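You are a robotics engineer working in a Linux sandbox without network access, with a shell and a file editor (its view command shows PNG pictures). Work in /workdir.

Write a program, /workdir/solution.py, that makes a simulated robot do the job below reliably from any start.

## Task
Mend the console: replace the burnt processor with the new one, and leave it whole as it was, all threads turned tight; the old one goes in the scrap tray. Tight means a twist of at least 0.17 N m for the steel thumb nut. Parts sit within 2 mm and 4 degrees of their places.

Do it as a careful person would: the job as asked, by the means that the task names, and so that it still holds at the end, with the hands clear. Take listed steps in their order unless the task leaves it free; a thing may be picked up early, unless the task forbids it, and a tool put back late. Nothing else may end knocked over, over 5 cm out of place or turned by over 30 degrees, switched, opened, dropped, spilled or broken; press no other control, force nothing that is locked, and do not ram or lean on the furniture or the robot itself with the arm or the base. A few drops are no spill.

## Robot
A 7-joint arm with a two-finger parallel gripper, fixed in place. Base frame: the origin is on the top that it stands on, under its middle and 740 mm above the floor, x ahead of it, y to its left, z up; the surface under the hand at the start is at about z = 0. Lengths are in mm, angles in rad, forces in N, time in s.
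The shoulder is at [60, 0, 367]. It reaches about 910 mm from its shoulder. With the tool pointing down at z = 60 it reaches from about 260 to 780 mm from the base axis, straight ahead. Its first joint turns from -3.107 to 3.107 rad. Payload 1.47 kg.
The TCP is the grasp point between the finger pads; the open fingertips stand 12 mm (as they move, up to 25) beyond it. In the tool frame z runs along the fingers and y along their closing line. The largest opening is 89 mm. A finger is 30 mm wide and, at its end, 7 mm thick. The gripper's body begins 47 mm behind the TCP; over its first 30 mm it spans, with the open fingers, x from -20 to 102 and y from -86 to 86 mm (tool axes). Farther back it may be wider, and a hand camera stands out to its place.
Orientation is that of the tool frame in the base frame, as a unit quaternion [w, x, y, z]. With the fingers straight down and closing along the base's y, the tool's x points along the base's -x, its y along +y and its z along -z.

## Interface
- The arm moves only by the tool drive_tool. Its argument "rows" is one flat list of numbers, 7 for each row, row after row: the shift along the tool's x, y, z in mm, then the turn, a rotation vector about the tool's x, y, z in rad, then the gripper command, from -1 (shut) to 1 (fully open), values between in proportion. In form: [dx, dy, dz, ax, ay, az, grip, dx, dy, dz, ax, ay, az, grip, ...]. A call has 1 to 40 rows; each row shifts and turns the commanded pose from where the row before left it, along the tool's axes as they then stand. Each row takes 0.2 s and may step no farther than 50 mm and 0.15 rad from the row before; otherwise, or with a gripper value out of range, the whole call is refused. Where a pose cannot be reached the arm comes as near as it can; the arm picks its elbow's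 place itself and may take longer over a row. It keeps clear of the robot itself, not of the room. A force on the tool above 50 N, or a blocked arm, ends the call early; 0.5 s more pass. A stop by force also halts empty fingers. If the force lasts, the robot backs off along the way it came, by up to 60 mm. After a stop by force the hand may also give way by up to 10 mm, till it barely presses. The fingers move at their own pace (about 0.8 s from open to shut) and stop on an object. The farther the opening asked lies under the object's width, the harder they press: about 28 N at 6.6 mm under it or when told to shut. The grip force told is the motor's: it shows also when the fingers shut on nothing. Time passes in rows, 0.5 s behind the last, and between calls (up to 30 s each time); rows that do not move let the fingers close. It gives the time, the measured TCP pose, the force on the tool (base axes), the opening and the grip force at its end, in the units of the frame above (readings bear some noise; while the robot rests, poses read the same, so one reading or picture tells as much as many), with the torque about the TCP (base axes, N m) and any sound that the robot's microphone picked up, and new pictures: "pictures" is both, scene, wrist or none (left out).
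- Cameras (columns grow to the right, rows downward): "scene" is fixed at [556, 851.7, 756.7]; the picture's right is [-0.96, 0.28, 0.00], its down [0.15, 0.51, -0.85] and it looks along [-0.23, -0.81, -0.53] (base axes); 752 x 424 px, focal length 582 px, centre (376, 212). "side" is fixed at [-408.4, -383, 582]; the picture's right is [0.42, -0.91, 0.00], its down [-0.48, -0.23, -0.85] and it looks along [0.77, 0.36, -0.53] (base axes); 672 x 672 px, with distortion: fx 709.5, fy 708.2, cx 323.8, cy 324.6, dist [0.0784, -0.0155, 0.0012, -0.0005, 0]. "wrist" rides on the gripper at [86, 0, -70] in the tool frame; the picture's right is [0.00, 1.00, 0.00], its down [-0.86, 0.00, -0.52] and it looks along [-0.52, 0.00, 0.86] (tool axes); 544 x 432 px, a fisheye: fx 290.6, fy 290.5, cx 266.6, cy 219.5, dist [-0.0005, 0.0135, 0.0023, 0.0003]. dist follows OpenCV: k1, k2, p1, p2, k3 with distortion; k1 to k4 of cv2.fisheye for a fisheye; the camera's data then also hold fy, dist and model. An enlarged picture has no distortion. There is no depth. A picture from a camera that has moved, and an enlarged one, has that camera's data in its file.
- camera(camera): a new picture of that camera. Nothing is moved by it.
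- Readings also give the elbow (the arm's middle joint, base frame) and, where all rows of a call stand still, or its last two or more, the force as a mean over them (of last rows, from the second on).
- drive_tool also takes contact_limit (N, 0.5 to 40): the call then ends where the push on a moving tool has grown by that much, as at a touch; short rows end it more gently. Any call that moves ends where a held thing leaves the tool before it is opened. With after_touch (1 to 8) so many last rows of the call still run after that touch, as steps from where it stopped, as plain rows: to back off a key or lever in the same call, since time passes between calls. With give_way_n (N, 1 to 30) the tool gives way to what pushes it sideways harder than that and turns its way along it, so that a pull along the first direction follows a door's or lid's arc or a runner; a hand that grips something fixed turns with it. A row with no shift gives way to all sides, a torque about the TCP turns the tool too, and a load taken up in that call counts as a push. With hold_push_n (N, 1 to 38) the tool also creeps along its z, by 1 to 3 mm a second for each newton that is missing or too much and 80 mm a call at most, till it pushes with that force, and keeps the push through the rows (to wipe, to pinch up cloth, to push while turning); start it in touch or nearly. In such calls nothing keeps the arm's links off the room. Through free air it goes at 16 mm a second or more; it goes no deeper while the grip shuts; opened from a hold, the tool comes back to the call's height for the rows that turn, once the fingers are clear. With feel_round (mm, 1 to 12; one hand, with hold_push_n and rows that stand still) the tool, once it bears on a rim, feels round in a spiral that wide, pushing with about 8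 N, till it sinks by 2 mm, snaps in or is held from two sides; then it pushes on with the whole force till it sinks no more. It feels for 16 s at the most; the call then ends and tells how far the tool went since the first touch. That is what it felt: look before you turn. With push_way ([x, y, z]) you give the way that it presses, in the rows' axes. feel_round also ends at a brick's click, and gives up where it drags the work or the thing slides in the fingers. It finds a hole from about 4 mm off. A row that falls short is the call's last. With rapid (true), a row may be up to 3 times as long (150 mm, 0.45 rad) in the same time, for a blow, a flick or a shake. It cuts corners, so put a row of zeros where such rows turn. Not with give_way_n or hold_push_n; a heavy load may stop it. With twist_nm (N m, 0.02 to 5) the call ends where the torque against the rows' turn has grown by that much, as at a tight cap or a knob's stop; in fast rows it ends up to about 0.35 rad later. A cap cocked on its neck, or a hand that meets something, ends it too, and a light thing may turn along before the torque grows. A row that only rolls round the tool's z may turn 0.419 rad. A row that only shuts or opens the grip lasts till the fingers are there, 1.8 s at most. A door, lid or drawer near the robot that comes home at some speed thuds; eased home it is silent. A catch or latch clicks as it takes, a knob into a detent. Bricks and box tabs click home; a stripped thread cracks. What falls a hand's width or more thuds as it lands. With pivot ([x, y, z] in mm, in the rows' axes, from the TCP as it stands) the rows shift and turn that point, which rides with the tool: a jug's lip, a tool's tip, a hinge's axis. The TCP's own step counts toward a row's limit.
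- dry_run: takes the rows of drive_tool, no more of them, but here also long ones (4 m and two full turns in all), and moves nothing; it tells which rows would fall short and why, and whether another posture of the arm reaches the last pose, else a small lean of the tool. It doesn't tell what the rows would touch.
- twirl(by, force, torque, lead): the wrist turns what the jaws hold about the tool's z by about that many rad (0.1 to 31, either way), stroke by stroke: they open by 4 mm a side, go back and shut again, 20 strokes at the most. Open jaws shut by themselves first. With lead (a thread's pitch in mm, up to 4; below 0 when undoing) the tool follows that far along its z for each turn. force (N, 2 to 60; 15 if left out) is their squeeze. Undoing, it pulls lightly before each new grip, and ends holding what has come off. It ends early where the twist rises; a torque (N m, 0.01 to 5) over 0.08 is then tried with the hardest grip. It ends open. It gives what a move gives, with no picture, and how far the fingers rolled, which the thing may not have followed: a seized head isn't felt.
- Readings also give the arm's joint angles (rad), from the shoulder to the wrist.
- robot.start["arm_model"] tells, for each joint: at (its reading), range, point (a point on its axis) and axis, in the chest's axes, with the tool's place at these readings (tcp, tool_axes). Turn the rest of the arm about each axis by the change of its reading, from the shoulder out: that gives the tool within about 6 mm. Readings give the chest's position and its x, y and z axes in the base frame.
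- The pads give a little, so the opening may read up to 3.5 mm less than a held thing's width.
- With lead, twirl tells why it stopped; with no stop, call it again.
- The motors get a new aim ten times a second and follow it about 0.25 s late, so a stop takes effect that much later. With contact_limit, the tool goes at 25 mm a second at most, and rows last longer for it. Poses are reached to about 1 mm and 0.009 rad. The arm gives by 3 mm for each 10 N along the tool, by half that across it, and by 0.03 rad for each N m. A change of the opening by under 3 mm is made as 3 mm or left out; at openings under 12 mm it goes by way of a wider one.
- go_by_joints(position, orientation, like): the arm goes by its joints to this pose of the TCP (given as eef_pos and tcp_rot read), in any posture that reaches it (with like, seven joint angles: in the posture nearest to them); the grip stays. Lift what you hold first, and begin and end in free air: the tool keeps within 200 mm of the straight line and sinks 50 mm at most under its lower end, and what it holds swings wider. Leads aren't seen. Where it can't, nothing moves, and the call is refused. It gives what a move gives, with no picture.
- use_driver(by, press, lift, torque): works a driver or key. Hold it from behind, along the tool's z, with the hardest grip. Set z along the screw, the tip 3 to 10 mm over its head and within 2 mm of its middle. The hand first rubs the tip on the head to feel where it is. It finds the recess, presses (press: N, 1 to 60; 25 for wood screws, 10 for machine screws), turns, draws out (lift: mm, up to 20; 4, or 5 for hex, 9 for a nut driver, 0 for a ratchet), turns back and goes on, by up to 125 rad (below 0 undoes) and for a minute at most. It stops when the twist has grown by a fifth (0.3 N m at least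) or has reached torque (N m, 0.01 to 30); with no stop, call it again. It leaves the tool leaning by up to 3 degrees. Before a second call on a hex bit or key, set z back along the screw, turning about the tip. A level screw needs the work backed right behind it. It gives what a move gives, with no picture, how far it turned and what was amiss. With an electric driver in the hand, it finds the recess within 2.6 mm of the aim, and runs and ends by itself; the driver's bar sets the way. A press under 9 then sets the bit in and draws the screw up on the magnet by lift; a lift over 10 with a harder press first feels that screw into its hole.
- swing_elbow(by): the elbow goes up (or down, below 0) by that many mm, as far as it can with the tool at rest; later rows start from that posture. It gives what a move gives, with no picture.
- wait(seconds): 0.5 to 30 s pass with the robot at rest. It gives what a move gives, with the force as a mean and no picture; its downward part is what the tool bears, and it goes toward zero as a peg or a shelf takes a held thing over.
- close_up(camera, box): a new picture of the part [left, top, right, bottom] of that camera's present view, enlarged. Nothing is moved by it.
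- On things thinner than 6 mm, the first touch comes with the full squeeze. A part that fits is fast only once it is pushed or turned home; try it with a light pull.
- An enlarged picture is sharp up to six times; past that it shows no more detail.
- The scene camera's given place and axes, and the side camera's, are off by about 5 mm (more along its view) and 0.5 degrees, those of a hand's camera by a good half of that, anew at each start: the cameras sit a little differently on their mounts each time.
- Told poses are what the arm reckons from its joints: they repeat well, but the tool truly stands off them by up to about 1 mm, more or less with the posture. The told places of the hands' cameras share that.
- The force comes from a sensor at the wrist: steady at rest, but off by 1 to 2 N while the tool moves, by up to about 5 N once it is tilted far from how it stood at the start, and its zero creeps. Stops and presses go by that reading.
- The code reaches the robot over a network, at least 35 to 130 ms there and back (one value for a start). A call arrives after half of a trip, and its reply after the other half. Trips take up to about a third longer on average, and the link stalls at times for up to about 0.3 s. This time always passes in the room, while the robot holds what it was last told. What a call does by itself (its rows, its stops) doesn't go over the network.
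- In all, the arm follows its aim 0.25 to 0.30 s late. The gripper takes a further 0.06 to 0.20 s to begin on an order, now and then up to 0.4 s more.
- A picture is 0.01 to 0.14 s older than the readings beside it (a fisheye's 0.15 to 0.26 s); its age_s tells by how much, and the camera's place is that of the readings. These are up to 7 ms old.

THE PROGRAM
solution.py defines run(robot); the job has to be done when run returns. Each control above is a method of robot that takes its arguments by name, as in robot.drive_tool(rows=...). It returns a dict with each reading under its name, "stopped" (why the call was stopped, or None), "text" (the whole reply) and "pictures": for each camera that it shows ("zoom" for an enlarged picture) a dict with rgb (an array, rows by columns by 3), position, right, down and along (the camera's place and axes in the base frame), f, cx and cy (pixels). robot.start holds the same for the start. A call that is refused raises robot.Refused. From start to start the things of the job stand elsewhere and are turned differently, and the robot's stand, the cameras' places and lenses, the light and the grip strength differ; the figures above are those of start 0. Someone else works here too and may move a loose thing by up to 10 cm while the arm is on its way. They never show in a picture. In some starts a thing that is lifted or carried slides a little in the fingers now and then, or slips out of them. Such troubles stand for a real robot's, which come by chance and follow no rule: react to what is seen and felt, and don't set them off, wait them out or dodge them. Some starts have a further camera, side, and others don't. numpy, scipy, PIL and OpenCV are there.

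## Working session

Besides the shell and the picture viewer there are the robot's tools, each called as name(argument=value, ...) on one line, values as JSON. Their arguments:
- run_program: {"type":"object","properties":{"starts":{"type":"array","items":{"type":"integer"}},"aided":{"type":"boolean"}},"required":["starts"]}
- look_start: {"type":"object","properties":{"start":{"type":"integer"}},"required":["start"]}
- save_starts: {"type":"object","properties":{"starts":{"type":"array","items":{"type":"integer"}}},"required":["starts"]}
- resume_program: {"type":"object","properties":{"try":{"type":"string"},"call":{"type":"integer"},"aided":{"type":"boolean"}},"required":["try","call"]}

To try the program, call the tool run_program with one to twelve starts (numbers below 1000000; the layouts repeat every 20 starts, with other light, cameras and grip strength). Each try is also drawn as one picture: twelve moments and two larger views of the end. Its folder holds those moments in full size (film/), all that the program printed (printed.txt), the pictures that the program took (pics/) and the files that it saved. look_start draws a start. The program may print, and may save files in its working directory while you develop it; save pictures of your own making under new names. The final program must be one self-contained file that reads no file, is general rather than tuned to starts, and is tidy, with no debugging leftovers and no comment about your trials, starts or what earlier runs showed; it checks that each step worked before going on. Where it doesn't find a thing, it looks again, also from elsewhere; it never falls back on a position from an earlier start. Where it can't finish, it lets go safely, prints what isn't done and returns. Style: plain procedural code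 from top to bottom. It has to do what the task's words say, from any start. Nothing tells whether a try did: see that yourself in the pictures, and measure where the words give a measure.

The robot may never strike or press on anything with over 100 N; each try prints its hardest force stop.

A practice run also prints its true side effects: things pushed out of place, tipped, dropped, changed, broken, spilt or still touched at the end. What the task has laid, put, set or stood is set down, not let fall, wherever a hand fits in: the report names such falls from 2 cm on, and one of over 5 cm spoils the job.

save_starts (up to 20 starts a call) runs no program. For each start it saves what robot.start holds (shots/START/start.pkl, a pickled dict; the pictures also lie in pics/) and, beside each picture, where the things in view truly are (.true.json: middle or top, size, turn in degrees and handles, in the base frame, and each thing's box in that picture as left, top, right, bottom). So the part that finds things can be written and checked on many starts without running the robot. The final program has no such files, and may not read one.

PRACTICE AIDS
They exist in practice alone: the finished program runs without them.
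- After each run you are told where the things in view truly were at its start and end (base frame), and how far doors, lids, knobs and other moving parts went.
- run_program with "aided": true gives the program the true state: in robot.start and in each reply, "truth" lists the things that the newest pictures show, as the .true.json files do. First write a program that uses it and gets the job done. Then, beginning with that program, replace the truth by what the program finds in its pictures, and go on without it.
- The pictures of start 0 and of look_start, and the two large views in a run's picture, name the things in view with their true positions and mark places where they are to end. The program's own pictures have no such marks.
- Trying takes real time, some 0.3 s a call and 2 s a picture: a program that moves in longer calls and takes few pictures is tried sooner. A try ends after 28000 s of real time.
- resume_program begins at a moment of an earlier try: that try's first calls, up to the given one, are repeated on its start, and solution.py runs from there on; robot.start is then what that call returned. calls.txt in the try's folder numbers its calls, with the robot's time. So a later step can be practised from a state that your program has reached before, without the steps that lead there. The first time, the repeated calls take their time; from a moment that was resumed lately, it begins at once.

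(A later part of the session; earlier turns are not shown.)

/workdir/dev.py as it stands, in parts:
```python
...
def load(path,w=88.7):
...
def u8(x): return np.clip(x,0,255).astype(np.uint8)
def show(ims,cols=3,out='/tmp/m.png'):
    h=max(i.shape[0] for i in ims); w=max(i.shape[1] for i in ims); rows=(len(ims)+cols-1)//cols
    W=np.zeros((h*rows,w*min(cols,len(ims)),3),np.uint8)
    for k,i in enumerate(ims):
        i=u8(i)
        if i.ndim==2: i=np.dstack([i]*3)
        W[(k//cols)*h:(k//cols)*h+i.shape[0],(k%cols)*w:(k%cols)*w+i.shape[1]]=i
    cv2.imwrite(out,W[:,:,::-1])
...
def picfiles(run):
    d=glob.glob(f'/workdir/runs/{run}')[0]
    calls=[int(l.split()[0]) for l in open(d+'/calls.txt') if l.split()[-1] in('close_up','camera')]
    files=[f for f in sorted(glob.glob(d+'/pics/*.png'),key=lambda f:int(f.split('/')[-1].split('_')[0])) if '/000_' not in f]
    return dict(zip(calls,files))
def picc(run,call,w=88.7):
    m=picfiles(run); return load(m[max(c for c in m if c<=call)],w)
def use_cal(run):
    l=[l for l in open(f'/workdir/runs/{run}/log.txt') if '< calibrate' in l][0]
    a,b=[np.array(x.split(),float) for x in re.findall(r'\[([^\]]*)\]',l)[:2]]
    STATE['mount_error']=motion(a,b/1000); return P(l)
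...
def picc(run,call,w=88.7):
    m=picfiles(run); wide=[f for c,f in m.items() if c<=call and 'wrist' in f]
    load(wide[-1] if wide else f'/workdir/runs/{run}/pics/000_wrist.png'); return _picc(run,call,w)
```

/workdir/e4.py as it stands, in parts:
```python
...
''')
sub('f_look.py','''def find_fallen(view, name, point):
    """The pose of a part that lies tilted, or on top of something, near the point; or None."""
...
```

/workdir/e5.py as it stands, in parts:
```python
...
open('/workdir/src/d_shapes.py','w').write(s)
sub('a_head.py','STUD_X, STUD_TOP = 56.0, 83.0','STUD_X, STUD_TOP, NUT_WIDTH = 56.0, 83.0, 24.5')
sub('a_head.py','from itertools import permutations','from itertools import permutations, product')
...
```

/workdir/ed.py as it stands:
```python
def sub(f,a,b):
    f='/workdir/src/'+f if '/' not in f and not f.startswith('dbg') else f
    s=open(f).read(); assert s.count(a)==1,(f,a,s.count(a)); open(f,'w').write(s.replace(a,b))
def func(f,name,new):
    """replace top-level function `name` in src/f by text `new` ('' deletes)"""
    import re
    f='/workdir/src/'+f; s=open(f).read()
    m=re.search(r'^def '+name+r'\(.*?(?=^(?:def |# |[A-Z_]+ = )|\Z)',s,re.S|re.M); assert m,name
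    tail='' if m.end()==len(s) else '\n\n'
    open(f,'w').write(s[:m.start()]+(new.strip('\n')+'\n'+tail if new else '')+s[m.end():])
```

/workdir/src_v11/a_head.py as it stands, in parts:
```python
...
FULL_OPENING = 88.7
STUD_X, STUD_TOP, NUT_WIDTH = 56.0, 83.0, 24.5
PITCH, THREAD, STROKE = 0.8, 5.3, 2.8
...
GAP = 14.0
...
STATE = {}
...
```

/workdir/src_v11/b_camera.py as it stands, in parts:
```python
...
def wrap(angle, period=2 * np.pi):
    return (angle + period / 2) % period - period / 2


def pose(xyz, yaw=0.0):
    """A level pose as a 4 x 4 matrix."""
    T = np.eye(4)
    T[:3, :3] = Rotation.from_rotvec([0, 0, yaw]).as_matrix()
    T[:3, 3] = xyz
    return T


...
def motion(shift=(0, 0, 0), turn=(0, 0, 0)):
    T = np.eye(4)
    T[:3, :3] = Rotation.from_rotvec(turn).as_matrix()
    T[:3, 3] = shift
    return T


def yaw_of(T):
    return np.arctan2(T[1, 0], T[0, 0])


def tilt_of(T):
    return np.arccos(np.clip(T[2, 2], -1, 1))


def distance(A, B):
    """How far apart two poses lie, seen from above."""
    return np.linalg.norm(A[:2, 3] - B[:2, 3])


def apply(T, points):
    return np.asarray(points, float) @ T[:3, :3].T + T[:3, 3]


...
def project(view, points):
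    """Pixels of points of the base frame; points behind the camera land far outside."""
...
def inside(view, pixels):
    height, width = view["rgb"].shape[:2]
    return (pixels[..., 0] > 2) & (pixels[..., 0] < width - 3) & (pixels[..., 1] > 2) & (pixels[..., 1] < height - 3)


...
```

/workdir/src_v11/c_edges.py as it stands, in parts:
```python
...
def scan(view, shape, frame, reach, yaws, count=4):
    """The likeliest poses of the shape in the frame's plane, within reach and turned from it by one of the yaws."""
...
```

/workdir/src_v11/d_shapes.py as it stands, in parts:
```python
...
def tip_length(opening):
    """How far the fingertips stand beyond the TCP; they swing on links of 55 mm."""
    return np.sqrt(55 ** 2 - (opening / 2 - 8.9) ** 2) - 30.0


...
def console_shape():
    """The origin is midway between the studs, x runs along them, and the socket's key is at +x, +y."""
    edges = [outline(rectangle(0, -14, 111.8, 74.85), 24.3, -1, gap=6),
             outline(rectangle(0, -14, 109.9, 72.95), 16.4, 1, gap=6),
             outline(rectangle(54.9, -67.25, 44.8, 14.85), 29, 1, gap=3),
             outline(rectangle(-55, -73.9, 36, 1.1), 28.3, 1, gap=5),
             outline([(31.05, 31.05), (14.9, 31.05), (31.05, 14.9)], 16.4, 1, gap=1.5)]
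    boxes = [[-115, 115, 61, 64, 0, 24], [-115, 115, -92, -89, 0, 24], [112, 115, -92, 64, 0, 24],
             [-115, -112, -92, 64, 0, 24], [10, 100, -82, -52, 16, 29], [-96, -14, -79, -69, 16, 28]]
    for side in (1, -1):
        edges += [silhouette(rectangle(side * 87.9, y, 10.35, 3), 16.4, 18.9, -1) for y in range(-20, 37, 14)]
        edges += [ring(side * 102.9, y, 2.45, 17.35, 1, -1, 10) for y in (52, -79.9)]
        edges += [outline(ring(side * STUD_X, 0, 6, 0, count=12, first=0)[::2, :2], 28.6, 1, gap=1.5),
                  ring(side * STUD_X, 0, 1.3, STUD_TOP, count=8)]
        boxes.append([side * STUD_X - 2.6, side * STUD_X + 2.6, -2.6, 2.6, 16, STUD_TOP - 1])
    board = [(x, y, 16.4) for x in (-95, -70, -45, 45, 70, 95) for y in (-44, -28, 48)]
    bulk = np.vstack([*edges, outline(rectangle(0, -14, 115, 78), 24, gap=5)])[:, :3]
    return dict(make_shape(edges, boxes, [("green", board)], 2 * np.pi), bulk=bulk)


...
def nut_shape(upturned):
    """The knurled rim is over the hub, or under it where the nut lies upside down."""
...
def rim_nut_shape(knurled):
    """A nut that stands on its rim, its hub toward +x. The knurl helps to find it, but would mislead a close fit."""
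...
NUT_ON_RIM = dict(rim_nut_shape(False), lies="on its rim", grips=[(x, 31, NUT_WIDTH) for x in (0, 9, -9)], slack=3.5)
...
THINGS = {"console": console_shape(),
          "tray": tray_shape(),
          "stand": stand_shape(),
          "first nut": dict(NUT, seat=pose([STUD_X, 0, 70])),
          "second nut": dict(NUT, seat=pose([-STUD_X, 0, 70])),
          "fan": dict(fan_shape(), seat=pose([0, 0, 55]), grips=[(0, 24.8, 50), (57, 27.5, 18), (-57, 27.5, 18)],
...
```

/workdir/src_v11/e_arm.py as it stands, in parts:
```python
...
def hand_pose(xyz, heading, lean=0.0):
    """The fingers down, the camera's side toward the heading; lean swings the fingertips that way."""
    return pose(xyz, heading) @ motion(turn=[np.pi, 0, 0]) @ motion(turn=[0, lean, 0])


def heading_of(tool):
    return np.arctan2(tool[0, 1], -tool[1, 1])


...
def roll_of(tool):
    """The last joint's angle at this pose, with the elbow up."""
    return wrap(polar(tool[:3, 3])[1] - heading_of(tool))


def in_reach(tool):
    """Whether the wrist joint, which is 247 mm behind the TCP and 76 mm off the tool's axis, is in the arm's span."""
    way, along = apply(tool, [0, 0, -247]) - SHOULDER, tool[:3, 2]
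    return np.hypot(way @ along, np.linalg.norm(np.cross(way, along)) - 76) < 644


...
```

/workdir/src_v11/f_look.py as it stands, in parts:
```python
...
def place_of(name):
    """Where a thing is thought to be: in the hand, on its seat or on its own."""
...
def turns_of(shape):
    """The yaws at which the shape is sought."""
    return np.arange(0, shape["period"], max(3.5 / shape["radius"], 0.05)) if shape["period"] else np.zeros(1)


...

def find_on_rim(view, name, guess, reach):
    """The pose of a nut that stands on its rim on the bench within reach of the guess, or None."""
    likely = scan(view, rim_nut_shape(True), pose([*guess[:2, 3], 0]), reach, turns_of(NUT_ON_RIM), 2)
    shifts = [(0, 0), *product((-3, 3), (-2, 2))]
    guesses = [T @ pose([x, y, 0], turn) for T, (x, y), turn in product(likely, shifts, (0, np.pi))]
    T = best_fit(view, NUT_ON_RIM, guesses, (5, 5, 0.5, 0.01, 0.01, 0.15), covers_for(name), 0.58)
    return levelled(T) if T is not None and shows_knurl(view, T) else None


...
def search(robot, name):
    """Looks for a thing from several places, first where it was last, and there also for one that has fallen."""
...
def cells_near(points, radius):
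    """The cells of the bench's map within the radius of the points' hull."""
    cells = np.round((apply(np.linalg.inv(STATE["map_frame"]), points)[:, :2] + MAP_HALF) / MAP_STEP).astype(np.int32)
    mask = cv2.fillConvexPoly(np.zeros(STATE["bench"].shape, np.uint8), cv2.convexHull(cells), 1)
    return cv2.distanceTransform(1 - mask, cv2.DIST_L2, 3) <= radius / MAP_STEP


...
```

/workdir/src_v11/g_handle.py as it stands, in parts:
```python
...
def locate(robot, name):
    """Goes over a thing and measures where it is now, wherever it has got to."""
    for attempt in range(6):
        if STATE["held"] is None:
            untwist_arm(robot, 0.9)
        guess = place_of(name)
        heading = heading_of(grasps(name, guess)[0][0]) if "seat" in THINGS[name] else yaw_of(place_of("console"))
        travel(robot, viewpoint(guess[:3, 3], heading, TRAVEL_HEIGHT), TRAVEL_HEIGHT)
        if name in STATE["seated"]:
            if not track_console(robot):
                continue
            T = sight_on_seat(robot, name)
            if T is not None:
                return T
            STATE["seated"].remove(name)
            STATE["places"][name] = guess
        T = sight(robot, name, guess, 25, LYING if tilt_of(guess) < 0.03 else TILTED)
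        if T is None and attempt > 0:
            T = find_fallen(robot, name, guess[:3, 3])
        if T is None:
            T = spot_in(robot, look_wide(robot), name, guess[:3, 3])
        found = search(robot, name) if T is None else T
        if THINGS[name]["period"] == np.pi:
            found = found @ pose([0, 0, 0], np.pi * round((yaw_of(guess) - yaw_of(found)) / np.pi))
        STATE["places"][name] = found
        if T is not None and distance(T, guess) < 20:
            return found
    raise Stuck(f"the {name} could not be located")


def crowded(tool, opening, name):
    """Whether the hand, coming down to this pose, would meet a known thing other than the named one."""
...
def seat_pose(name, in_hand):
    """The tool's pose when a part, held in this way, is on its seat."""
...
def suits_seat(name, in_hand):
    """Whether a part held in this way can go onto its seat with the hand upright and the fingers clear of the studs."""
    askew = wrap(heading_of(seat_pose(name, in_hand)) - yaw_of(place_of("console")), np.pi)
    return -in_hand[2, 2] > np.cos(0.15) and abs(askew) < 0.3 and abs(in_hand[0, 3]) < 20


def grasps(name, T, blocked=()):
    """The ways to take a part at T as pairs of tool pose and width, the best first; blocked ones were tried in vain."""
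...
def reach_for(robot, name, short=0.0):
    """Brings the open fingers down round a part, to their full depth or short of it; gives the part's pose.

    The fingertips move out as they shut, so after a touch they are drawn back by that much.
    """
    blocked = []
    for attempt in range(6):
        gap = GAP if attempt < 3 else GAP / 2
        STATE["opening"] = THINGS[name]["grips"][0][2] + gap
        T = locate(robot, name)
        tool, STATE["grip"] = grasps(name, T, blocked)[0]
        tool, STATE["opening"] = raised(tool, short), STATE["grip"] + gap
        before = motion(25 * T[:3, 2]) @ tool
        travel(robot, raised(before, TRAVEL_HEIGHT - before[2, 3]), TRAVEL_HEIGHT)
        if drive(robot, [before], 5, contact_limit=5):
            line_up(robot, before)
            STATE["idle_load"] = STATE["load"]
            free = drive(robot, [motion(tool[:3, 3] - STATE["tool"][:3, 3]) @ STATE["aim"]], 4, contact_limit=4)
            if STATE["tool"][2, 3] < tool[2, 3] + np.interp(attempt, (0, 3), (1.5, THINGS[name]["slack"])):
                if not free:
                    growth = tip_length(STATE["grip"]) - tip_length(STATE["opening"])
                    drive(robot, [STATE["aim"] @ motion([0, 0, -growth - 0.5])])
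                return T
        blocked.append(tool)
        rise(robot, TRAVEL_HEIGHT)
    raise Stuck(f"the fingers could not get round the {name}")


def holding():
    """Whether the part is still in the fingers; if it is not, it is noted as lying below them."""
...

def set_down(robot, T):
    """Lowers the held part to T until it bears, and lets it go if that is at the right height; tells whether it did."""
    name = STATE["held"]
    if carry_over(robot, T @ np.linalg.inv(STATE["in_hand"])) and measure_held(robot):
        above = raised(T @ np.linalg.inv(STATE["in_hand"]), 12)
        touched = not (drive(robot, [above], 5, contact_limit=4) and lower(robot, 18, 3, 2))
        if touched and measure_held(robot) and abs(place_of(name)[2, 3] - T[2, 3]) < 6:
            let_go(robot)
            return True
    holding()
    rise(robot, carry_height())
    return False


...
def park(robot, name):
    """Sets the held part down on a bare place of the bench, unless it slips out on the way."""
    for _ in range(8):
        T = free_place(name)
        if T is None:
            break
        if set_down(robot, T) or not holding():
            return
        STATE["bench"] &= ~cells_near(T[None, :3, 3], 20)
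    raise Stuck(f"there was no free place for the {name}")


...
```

```bash
cd /workdir
n=$(grep -n DROP runs/043_start63/log.txt | tail -1 | cut -d: -f1); sed -n "$n,\$p" runs/043_start63/log.txt | grep -E "< (locate|reach_for|lift|set_down|measure_held|tipping|lower)" | sed -E 's/first nut //; s/ q\[[^]]*\]//; s/T\[3[0-9.]+, -14[0-9.]+, 7.*//' | cut -c12-130 | head -22; echo; n=$(grep -n DROP runs/043_start77/log.txt | tail -1 | cut -d: -f1); sed -n "$n,\$p" runs/043_start77/log.txt | grep -E "< (locate)|! drive" | sed -E 's/first nut //; s/ q\[[^]]*\]//; s/stopped.*//' | cut -c12-120 | head -8
python3 - <<'EOF'
exec(open('/workdir/dev.py').read())
ims=[]
for r in ('63','77','1081','1087','1013'):
    run='043_start'+r; L=open(f'runs/{run}/log.txt').read().split('\n'); use_cal(run)
    l=[l for l in L if 'DROP' in l][-1]; n=int(l[:4]); m=picfiles(run)
    at=eval(re.search(r'at (\[.*?\])',l).group(1)); t=[np.array(x,float) for x in re.findall(r'T\[([-\d.]+), ([-\d.]+), ([-\d.]+)\]',l) if float(x[2])<60][0]
    k=0
    for c in sorted(m):
        if c>n and 'zoom' in m[c]:
            v=picc(run,c,38); p=project(v,t[None]+[[0,0,0],[30,0,0],[-30,0,0],[0,30,0],[0,-30,0]])
            if inside(v,p).all():
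                r_=int(np.linalg.norm(p[1]-p[0])*1.8); im=cv2.copyMakeBorder(u8(v['rgb']),r_,r_,r_,r_,cv2.BORDER_CONSTANT); x,y=p[0].astype(int)
                ims.append(cv2.resize(im[y:y+2*r_,x:x+2*r_],(256,256))); break
show(ims,5)
EOF
```

```text
 ..< lower -0.30 6 = True H(394.0,-61.3,139.7 h45.6 l-0.1) F[0.0, -0.2, -1.3] 
 ..< locate = P(400.7,-45.7,13.8 y45.7 t0.2) T[402.0, -45.0, 23.0]y-132.0t180 
 ...< locate = P(400.8,-45.6,15.0 y45.7 t0.5) T[402.0, -45.0, 23.0]y-132.0t180 
 ..< reach_for = P(400.8,-45.6,15.0 y45.7 t0.5) H(400.8,-45.2,40.7 h45.8 l-0.2) j3 0.1
 ...< measure_held [0.50 0.50 0.35] = True [-0.35  0.45 26.  ] [ 8. -4.  2.] w25.0
 ...< lower -10.00 6 = False H(400.6,-45.2,47.6 h45.8 l-0.3) F[-0.2, 0.0, -1.8] [16.65 -48.24 0.01]
 ...< lower -92.40 = False H(401.2,-45.0,49.5 h45.8 l-0.2) F[0.2, -0.2, -1.2] [17.12 -46.34 0.01]
 ...< lower -90.50 = False H(401.4,-45.0,52.3 h45.8 l-0.2) F[0.5, 0.0, -1.5] [17.21 -43.54 0.01]
 ...< lower -87.70 = False H(401.1,-44.6,54.7 h45.6 l-0.0) F[0.7, 0.4, -1.7] [17.48 -41.14 0.01]
 ...< lower -85.30 = True H(400.6,-45.1,139.0 h45.8 l-0.2) F[0.3, -0.3, -1.1] [16.78 43.16 0.01]
 ..< lift P(400.8,-45.6,15.0 y45.7 t0.5) = True 
 ..< tipping_place = P(504.0,55.3,0.0 y-33.0 t0.0) 
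 ...< measure_held  = True [-0.35  0.45 26.  ] [ 8. -4.  2.] w24.6
 ...< lower 18 3 = False H(503.1,54.2,34.7 h-32.9 l0.1) F[0.2, -0.3, -0.5] [158.12 -61.14 0.00]
 ...< measure_held  = True [-0.35  0.45 26.  ] [ 8. -4.  2.] w24.6
 ..< set_down P(504.0,55.3,0.0 y-33.1 t0.0) = False 
 ....< measure_held  = True [-0.35  0.45 26.  ] [ 8. -4.  2.] w24.6
 ....< lower 18 3 = False H(377.2,190.6,34.9 h45.4 l0.1) F[0.2, 0.1, -0.8] [251.58 -60.93 0.00]
 ....< measure_held  = True [-0.35  0.45 26.  ] [ 8. -4.  2.] w24.6
 ...< set_down P(376.6,190.9,0.0 y45.1 t0.0) = False 
 ....< measure_held  = True [-0.35  0.45 26.  ] [ 8. -4.  2.] w24.6
 ....< lower 18 3 = False H(330.9,238.5,34.8 h45.3 l0.3) F[0.2, -0.3, -0.3] [305.62 -61.04 0.00]

 ..< locate = P(387.6,11.6,18.6 y5.2 t30.4) T[390.0, 9.0, 25.0]y44.0t29 T[351.0, -106.0, 76.0]y-134.0t0
 ...< locate = P(387.7,11.4,18.2 y5.0 t28.5) T[390.0, 9.0, 25.0]y44.0t29 T[351.0, -106.0, 76.0]y-134.0t0
 ...! drive_tool {'contact_limit': 5} [400.3, -9.3, 78.1] w38.9 F[0.2, 0.1, 0.0] j[-0.2  0.3] 
 ...< locate = P(387.8,11.5,18.4 y4.6 t28.5) T[390.0, 9.0, 25.0]y44.0t29 T[351.0, -106.0, 76.0]y-134.0t0
 ...! drive_tool {'contact_limit': 5} [401.7, -11.0, 99.0] w38.9 F[0.3, -0.2, 1.4] j[-0.2 -0.7] 
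 ...< locate = P(387.9,11.3,18.9 y4.2 t28.7) T[390.0, 9.0, 25.0]y44.0t29 T[351.0, -106.0, 76.0]y-134.0t0
 ...! drive_tool {'contact_limit': 5} [400.5, -11.5, 97.9] w38.9 F[-0.8, 0.3, 2.1] j[-0.8 -2. ] 
 ...< locate = P(387.9,11.5,17.8 y3.8 t27.6) T[390.0, 9.0, 25.0]y44.0t29 T[351.0, -106.0, 76.0]y-134.0t0
```

View /tmp/m.png

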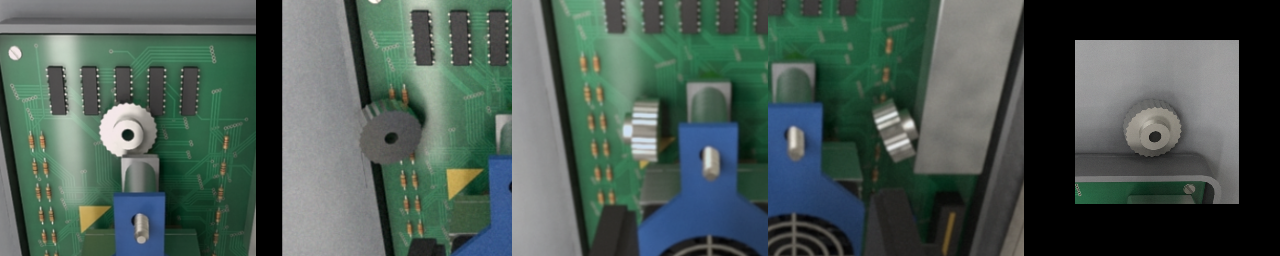

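```bash
cd /workdir && python3 - <<'EOF'
import sys; sys.path.insert(0,'/workdir')
from ed import *
func('g_handle.py','grasps','''def grasps(name, T, blocked=()):
    """The ways to take a part at T as pairs of tool pose and width, the best first; blocked ones were tried in vain.

    The hand leans against a level part only as far as its reach demands.
    """
    shape, options, level = THINGS[name], [], tilt_of(T) < 0.06
    if level:
        T = pose([*T[:2, 3], max(T[2, 3], 0)], yaw_of(T) if shape["period"] else yaw_of(place_of("console")))
    on_pedestal = shape["keyed"] and T[2, 3] > 8 and level
    grips, blocked = (shape["grips"][:1], ()) if name in STATE["seated"] else (shape["grips"], blocked)
    turns = np.arange(0, 2 * np.pi - 0.01, min(shape["period"], np.pi) or np.pi / 6)
    for (x, hold, width), turn in product(grips, turns):
        slope = abs((T @ pose([0, 0, 0], turn))[2, 1])
        for lean in (0, 0.25, 0.4, 0.5, 0.6, 0.7, 0.85):
            over = hold - 3.2 * on_pedestal + 12 * slope + 15 * np.sin(lean) - tip_length(width) * (1 - np.cos(lean))
            tool = T @ hand_pose([x, 0, over], turn, lean)
            if in_reach(tool) or lean > 0.8:
                options.append((3 * lean + 10 * slope + 0.1 * abs(wrap(turn)) + 3 * (x != 0), tool, width))
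                if level or lean > tilt_of(T):
                    break
    options.sort(key=lambda option: option[0] + awkwardness(name, T, *option[1:], blocked))
    return [option[1:] for option in options]
''')
EOF
git diff --no-index --stat src_v11 src | tail -1; grep -n "grips" src/*.py | cut -c1-150
```

```text
src/d_shapes.py:130:# grips: the TCP's x and height in a grasp, and the width there, the usual one first; slack: how much higher one holds
src/d_shapes.py:133:UPRIGHT_NUT = dict(nut_shape(False), lies="upright", grips=[(0, 26.2, NUT_WIDTH)], slack=5.5)
src/d_shapes.py:135:NUT_ON_RIM = dict(rim_nut_shape(False), lies="on its rim", grips=[(x, 31, NUT_WIDTH) for x in (0, 9, -9)], slack=3.5)
src/d_shapes.py:137:PROCESSOR = dict(seat=pose([0, 0, 20]), grips=[(0, 24.2, 44)], slack=4.5, entry=4.0, half=(36, 42))
src/d_shapes.py:143:          "fan": dict(fan_shape(), seat=pose([0, 0, 55]), grips=[(0, 24.8, 50), (57, 27.5, 18), (-57, 27.5, 18)],
src/d_shapes.py:145:          "heat sink": dict(sink_shape(), seat=pose([0, 0, 29]), grips=[(0, 24, 52), (56, 31, 13), (-56, 31, 13)],
src/g_handle.py:88:    grips, blocked = (shape["grips"][:1], ()) if name in STATE["seated"] else (shape["grips"], blocked)
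src/g_handle.py:90:    for (x, hold, width), turn in product(grips, turns):
src/g_handle.py:111:        STATE["opening"] = THINGS[name]["grips"][0][2] + gap
src/g_handle.py:325:    For each quarter turn the hand leans far over, grips with a corner of its pads and swings to the other side.bash: git: command not found
```

```bash
cd /workdir && python3 - <<'EOF'
import sys; sys.path.insert(0,'/workdir')
from ed import *
func('g_handle.py','grasps','''def awkwardness(name, T, tool, width, blocked):
    """What a grasp costs by the wrist's roll, by what is in the way, and by like grasps that were tried in vain."""
    in_hand, wrist = np.linalg.inv(tool) @ T, abs(roll_of(tool))
    at_seat = abs(roll_of(seat_pose(name, in_hand))) if suits_seat(name, in_hand) else 2.8
    tries = sum(distance(tool, old) < 5 and abs(tool[:3, 1] @ old[:3, 1]) > 0.8 for old in blocked)
    hindrance = 7 * tries + 10 * crowded(tool, width + GAP, name) + 20 * (not in_reach(tool))
    return max(wrist, at_seat) + 5 * (wrist > 2.7) + hindrance


def best_grasp(name, T, blocked=()):
    """The tool's pose and the width with which to take a part at T.

    The hand leans against the part as far as its reach demands, or to stay upright where the part is tilted.
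    """
    shape, options, level = THINGS[name], [], tilt_of(T) < 0.06
    if level:
        T = pose([*T[:2, 3], max(T[2, 3], 0)], yaw_of(T) if shape["period"] else yaw_of(place_of("console")))
    on_pedestal = shape["keyed"] and T[2, 3] > 8 and level
    grips, blocked = (shape["grips"][:1], ()) if name in STATE["seated"] else (shape["grips"], blocked)
    turns = np.arange(0, 2 * np.pi - 0.01, min(shape["period"], np.pi) or np.pi / 6)
    for (x, hold, width), turn in product(grips, turns):
        slope = abs((T @ pose([0, 0, 0], turn))[2, 1])
        for lean in (0, 0.25, 0.4, 0.5, 0.6, 0.7, 0.85):
            over = hold - 3.2 * on_pedestal + 12 * slope + 15 * np.sin(lean) - tip_length(width) * (1 - np.cos(lean))
            tool = T @ hand_pose([x, 0, over], turn, lean)
            if in_reach(tool) or lean > 0.8:
                cost = 0.1 * abs(wrap(turn)) + 3 * lean + 10 * slope + 3 * (x != 0)
                options.append((cost + awkwardness(name, T, tool, width, blocked), tool, width))
                if lean > tilt_of(T) - 0.1:
                    break
    return min(options, key=lambda option: option[0])[1:]
''')
sub('g_handle.py','''heading_of(grasps(name, guess)[0][0])''','''heading_of(best_grasp(name, guess)[0])''')
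sub('g_handle.py','''grasps(name, T, blocked)[0]''','''best_grasp(name, T, blocked)''')
sub('g_handle.py','''        before = motion(25 * T[:3, 2]) @ tool
''','''        before = motion(25 * ((0, 0, 1) - tool[2, 1] * tool[:3, 1])) @ tool
''')
sub('g_handle.py','''def set_down(robot, T):''','''def set_down(robot, T, leeway=6):''')
sub('g_handle.py','''abs(place_of(name)[2, 3] - T[2, 3]) < 6:''','''abs(place_of(name)[2, 3] - T[2, 3]) < leeway:''')
sub('g_handle.py','''    """Sets the held part down on a bare place of the bench, unless it slips out on the way."""
    for _ in range(8):
''','''    """Sets the held part down on a bare place of the bench, unless it slips out on the way.

    If it bears too early at one place after another, it hangs lower in the fingers than it seems.
    """
    for attempt in range(8):
''')
sub('g_handle.py','''        if set_down(robot, T) or not holding():
            return
        STATE["bench"] &= ~cells_near(T[None, :3, 3], 20)
    raise''','''        if set_down(robot, T, 6 if attempt < 2 else 16) or not holding():
            return
        STATE["bench"] &= ~cells_near(T[None, :3, 3], 20)
    raise''')
sub('d_shapes.py','''UPRIGHT_NUT = dict(nut_shape(False), lies="upright", grips=[(0, 26.2, NUT_WIDTH)], slack=5.5)''','''UPRIGHT_NUT = dict(nut_shape(False), lies="upright", grips=[(x, 26.2, NUT_WIDTH) for x in (0, 9, -9)], slack=5.5)''')
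sub('f_look.py','''    """The pose of a nut that stands on its rim on the bench within reach of the guess, or None."""
    likely = scan(view, rim_nut_shape(True), pose([*guess[:2, 3], 0]), reach, turns_of(NUT_ON_RIM), 2)
''','''    """The pose of a nut that stands on its rim, on the bench or the board, within reach of the guess; or None."""
    likely = [T for level in (0, 16.4)
              for T in scan(view, rim_nut_shape(True), pose([*guess[:2, 3], level]), reach, turns_of(NUT_ON_RIM), 2)]
''')
EOF
awk 'length>120{print FILENAME": "FNR}' src/*.py; grep -n "grasps" src/*.py dbg.py | cut -c1-120
cat > t_g.py <<'EOF'
exec(open('/workdir/dev.py').read())
old={}
for f in sorted(glob.glob('/workdir/src_v10/[a-h]_*.py')): exec(open(f).read(),old)
rng=np.random.default_rng(0); n=diff=0; t=0
for r in sorted(glob.glob('/workdir/runs/037_*/state.pkl')+glob.glob('/workdir/runs/040_*/state.pkl')):
    S=pickle.load(open(r,'rb')); STATE.update(S); old['STATE'].update(S)
    order=['first nut','second nut','fan','heat sink','burnt processor']
    for k,name in enumerate(order+['new processor']):
        for st in (STATE,old['STATE']):
            st['seated']=set(order[k:]); st['places']={a:b for a,b in S['places'].items() if a not in order[:k]}
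        T=place_of(name); t0=time.time(); a=best_grasp(name,T); t=max(t,time.time()-t0); b=old['grasps'](name,T)[0]
        n+=1; diff+=not np.allclose(a[0],b[0])
        if name in order[:4]:
            for st in (STATE,old['STATE']): st['seated']=set(order[k+1:])
            T=place_of('console')@pose([rng.uniform(-150,150),rng.uniform(130,180),0],rng.uniform(-3,3))
            t0=time.time(); a=best_grasp(name,T); t=max(t,time.time()-t0); b=old['grasps'](name,T)[0]; n+=1
            if not np.allclose(a[0],b[0]): diff+=1; print(name,old['crowded'](b[0],b[1]+GAP,name),crowded(a[0],a[1]+GAP,name))
print(n,diff,t)
EOF
python3 t_g.py; timeout 500 python3 t_r9.py
```

```text
src/g_handle.py:80:    """What a grasp costs by the wrist's roll, by what is in the way, and by like grasps that were tr
second nut True False
240 1 0.25028347969055176
Counter({(False, False, None): 215, (True, False, True): 98, (True, False, None): 16, (True, False, False): 1})
None
```

```bash
cd /workdir && python3 - <<'EOF'
import sys; sys.path.insert(0,'/workdir')
from ed import *
sub('g_handle.py','''    """What a grasp costs by the wrist's roll, by what is in the way, and by like grasps that were tried in vain."""''','''    """What a grasp costs by the wrist's roll, by what is in the way, and by blocked grasps like it."""''')
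sub('f_look.py','''def find_on_rim(view, name, guess, reach):
    """The pose of a nut that stands on its rim, on the bench or the board, within reach of the guess; or None."""
    likely = [T for level in (0, 16.4)
              for T in scan(view, rim_nut_shape(True), pose([*guess[:2, 3], level]), reach, turns_of(NUT_ON_RIM), 2)]
''','''def floor_under(T):
    """The height of the console's board where T is over it, else of the bench."""
    x, y, _ = apply(np.linalg.inv(place_of("console")), T[:3, 3])
    return BOARD if abs(x) < 112 and abs(y + 14) < 75 else 0


def find_on_rim(view, name, guess, reach):
    """The pose of a nut that stands on its rim, on the bench or the board, within reach of the guess; or None."""
    likely = [T for level in (0, BOARD)
              for T in scan(view, rim_nut_shape(True), pose([*guess[:2, 3], level]), reach, turns_of(NUT_ON_RIM), 2)
              if floor_under(T) == level]
''')
s=open('src/d_shapes.py').read().replace(', 16.4,',', BOARD,').replace('y, 16.4)','y, BOARD)'); open('src/d_shapes.py','w').write(s)
sub('a_head.py','STUD_X, STUD_TOP, NUT_WIDTH = 56.0, 83.0, 24.5','BOARD, STUD_X, STUD_TOP, NUT_WIDTH = 16.4, 56.0, 83.0, 24.5')
EOF
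grep -n "16\.4" src/*.py | cut -c1-100; awk 'length>120{print FILENAME": "FNR}' src/*.py
python3 - <<'EOF'
exec(open('/workdir/dev.py').read())
for r,t in (('1081',(571,-296)),('1087',(366,462))):
    run='043_start'+r; L=open(f'runs/{run}/log.txt').read().split('\n'); use_cal(run); STATE.update(pickle.load(open(f'runs/{run}/end.pkl','rb')))
    n=int([l for l in L if 'DROP' in l][-1][:4]); m=picfiles(run); out=[]
    for c in sorted(m):
        if c>n and 'zoom' in m[c] and len(out)<8:
            v=picc(run,c,38); p=project(v,np.array([*t,28.])+np.array([[14,14,0],[-14,14,0],[14,-14,0],[-14,-14,0]]))
            if inside(v,p).all():
                T=find_on_rim(v,'first nut',pose([*t,0]),22); out.append(None if T is None else np.round(T[:3,3]).tolist())
    print(r,out)
EOF
python3 build.py debug x_slip.py
```

```text
src/a_head.py:15:BOARD, STUD_X, STUD_TOP, NUT_WIDTH = 16.4, 56.0, 83.0, 24.5
1081 [None, None, None, None, None, [570.0, -299.0, 16.0], [570.0, -299.0, 16.0]]
1087 [None, None, None, None, None, None]
1720 lines
```

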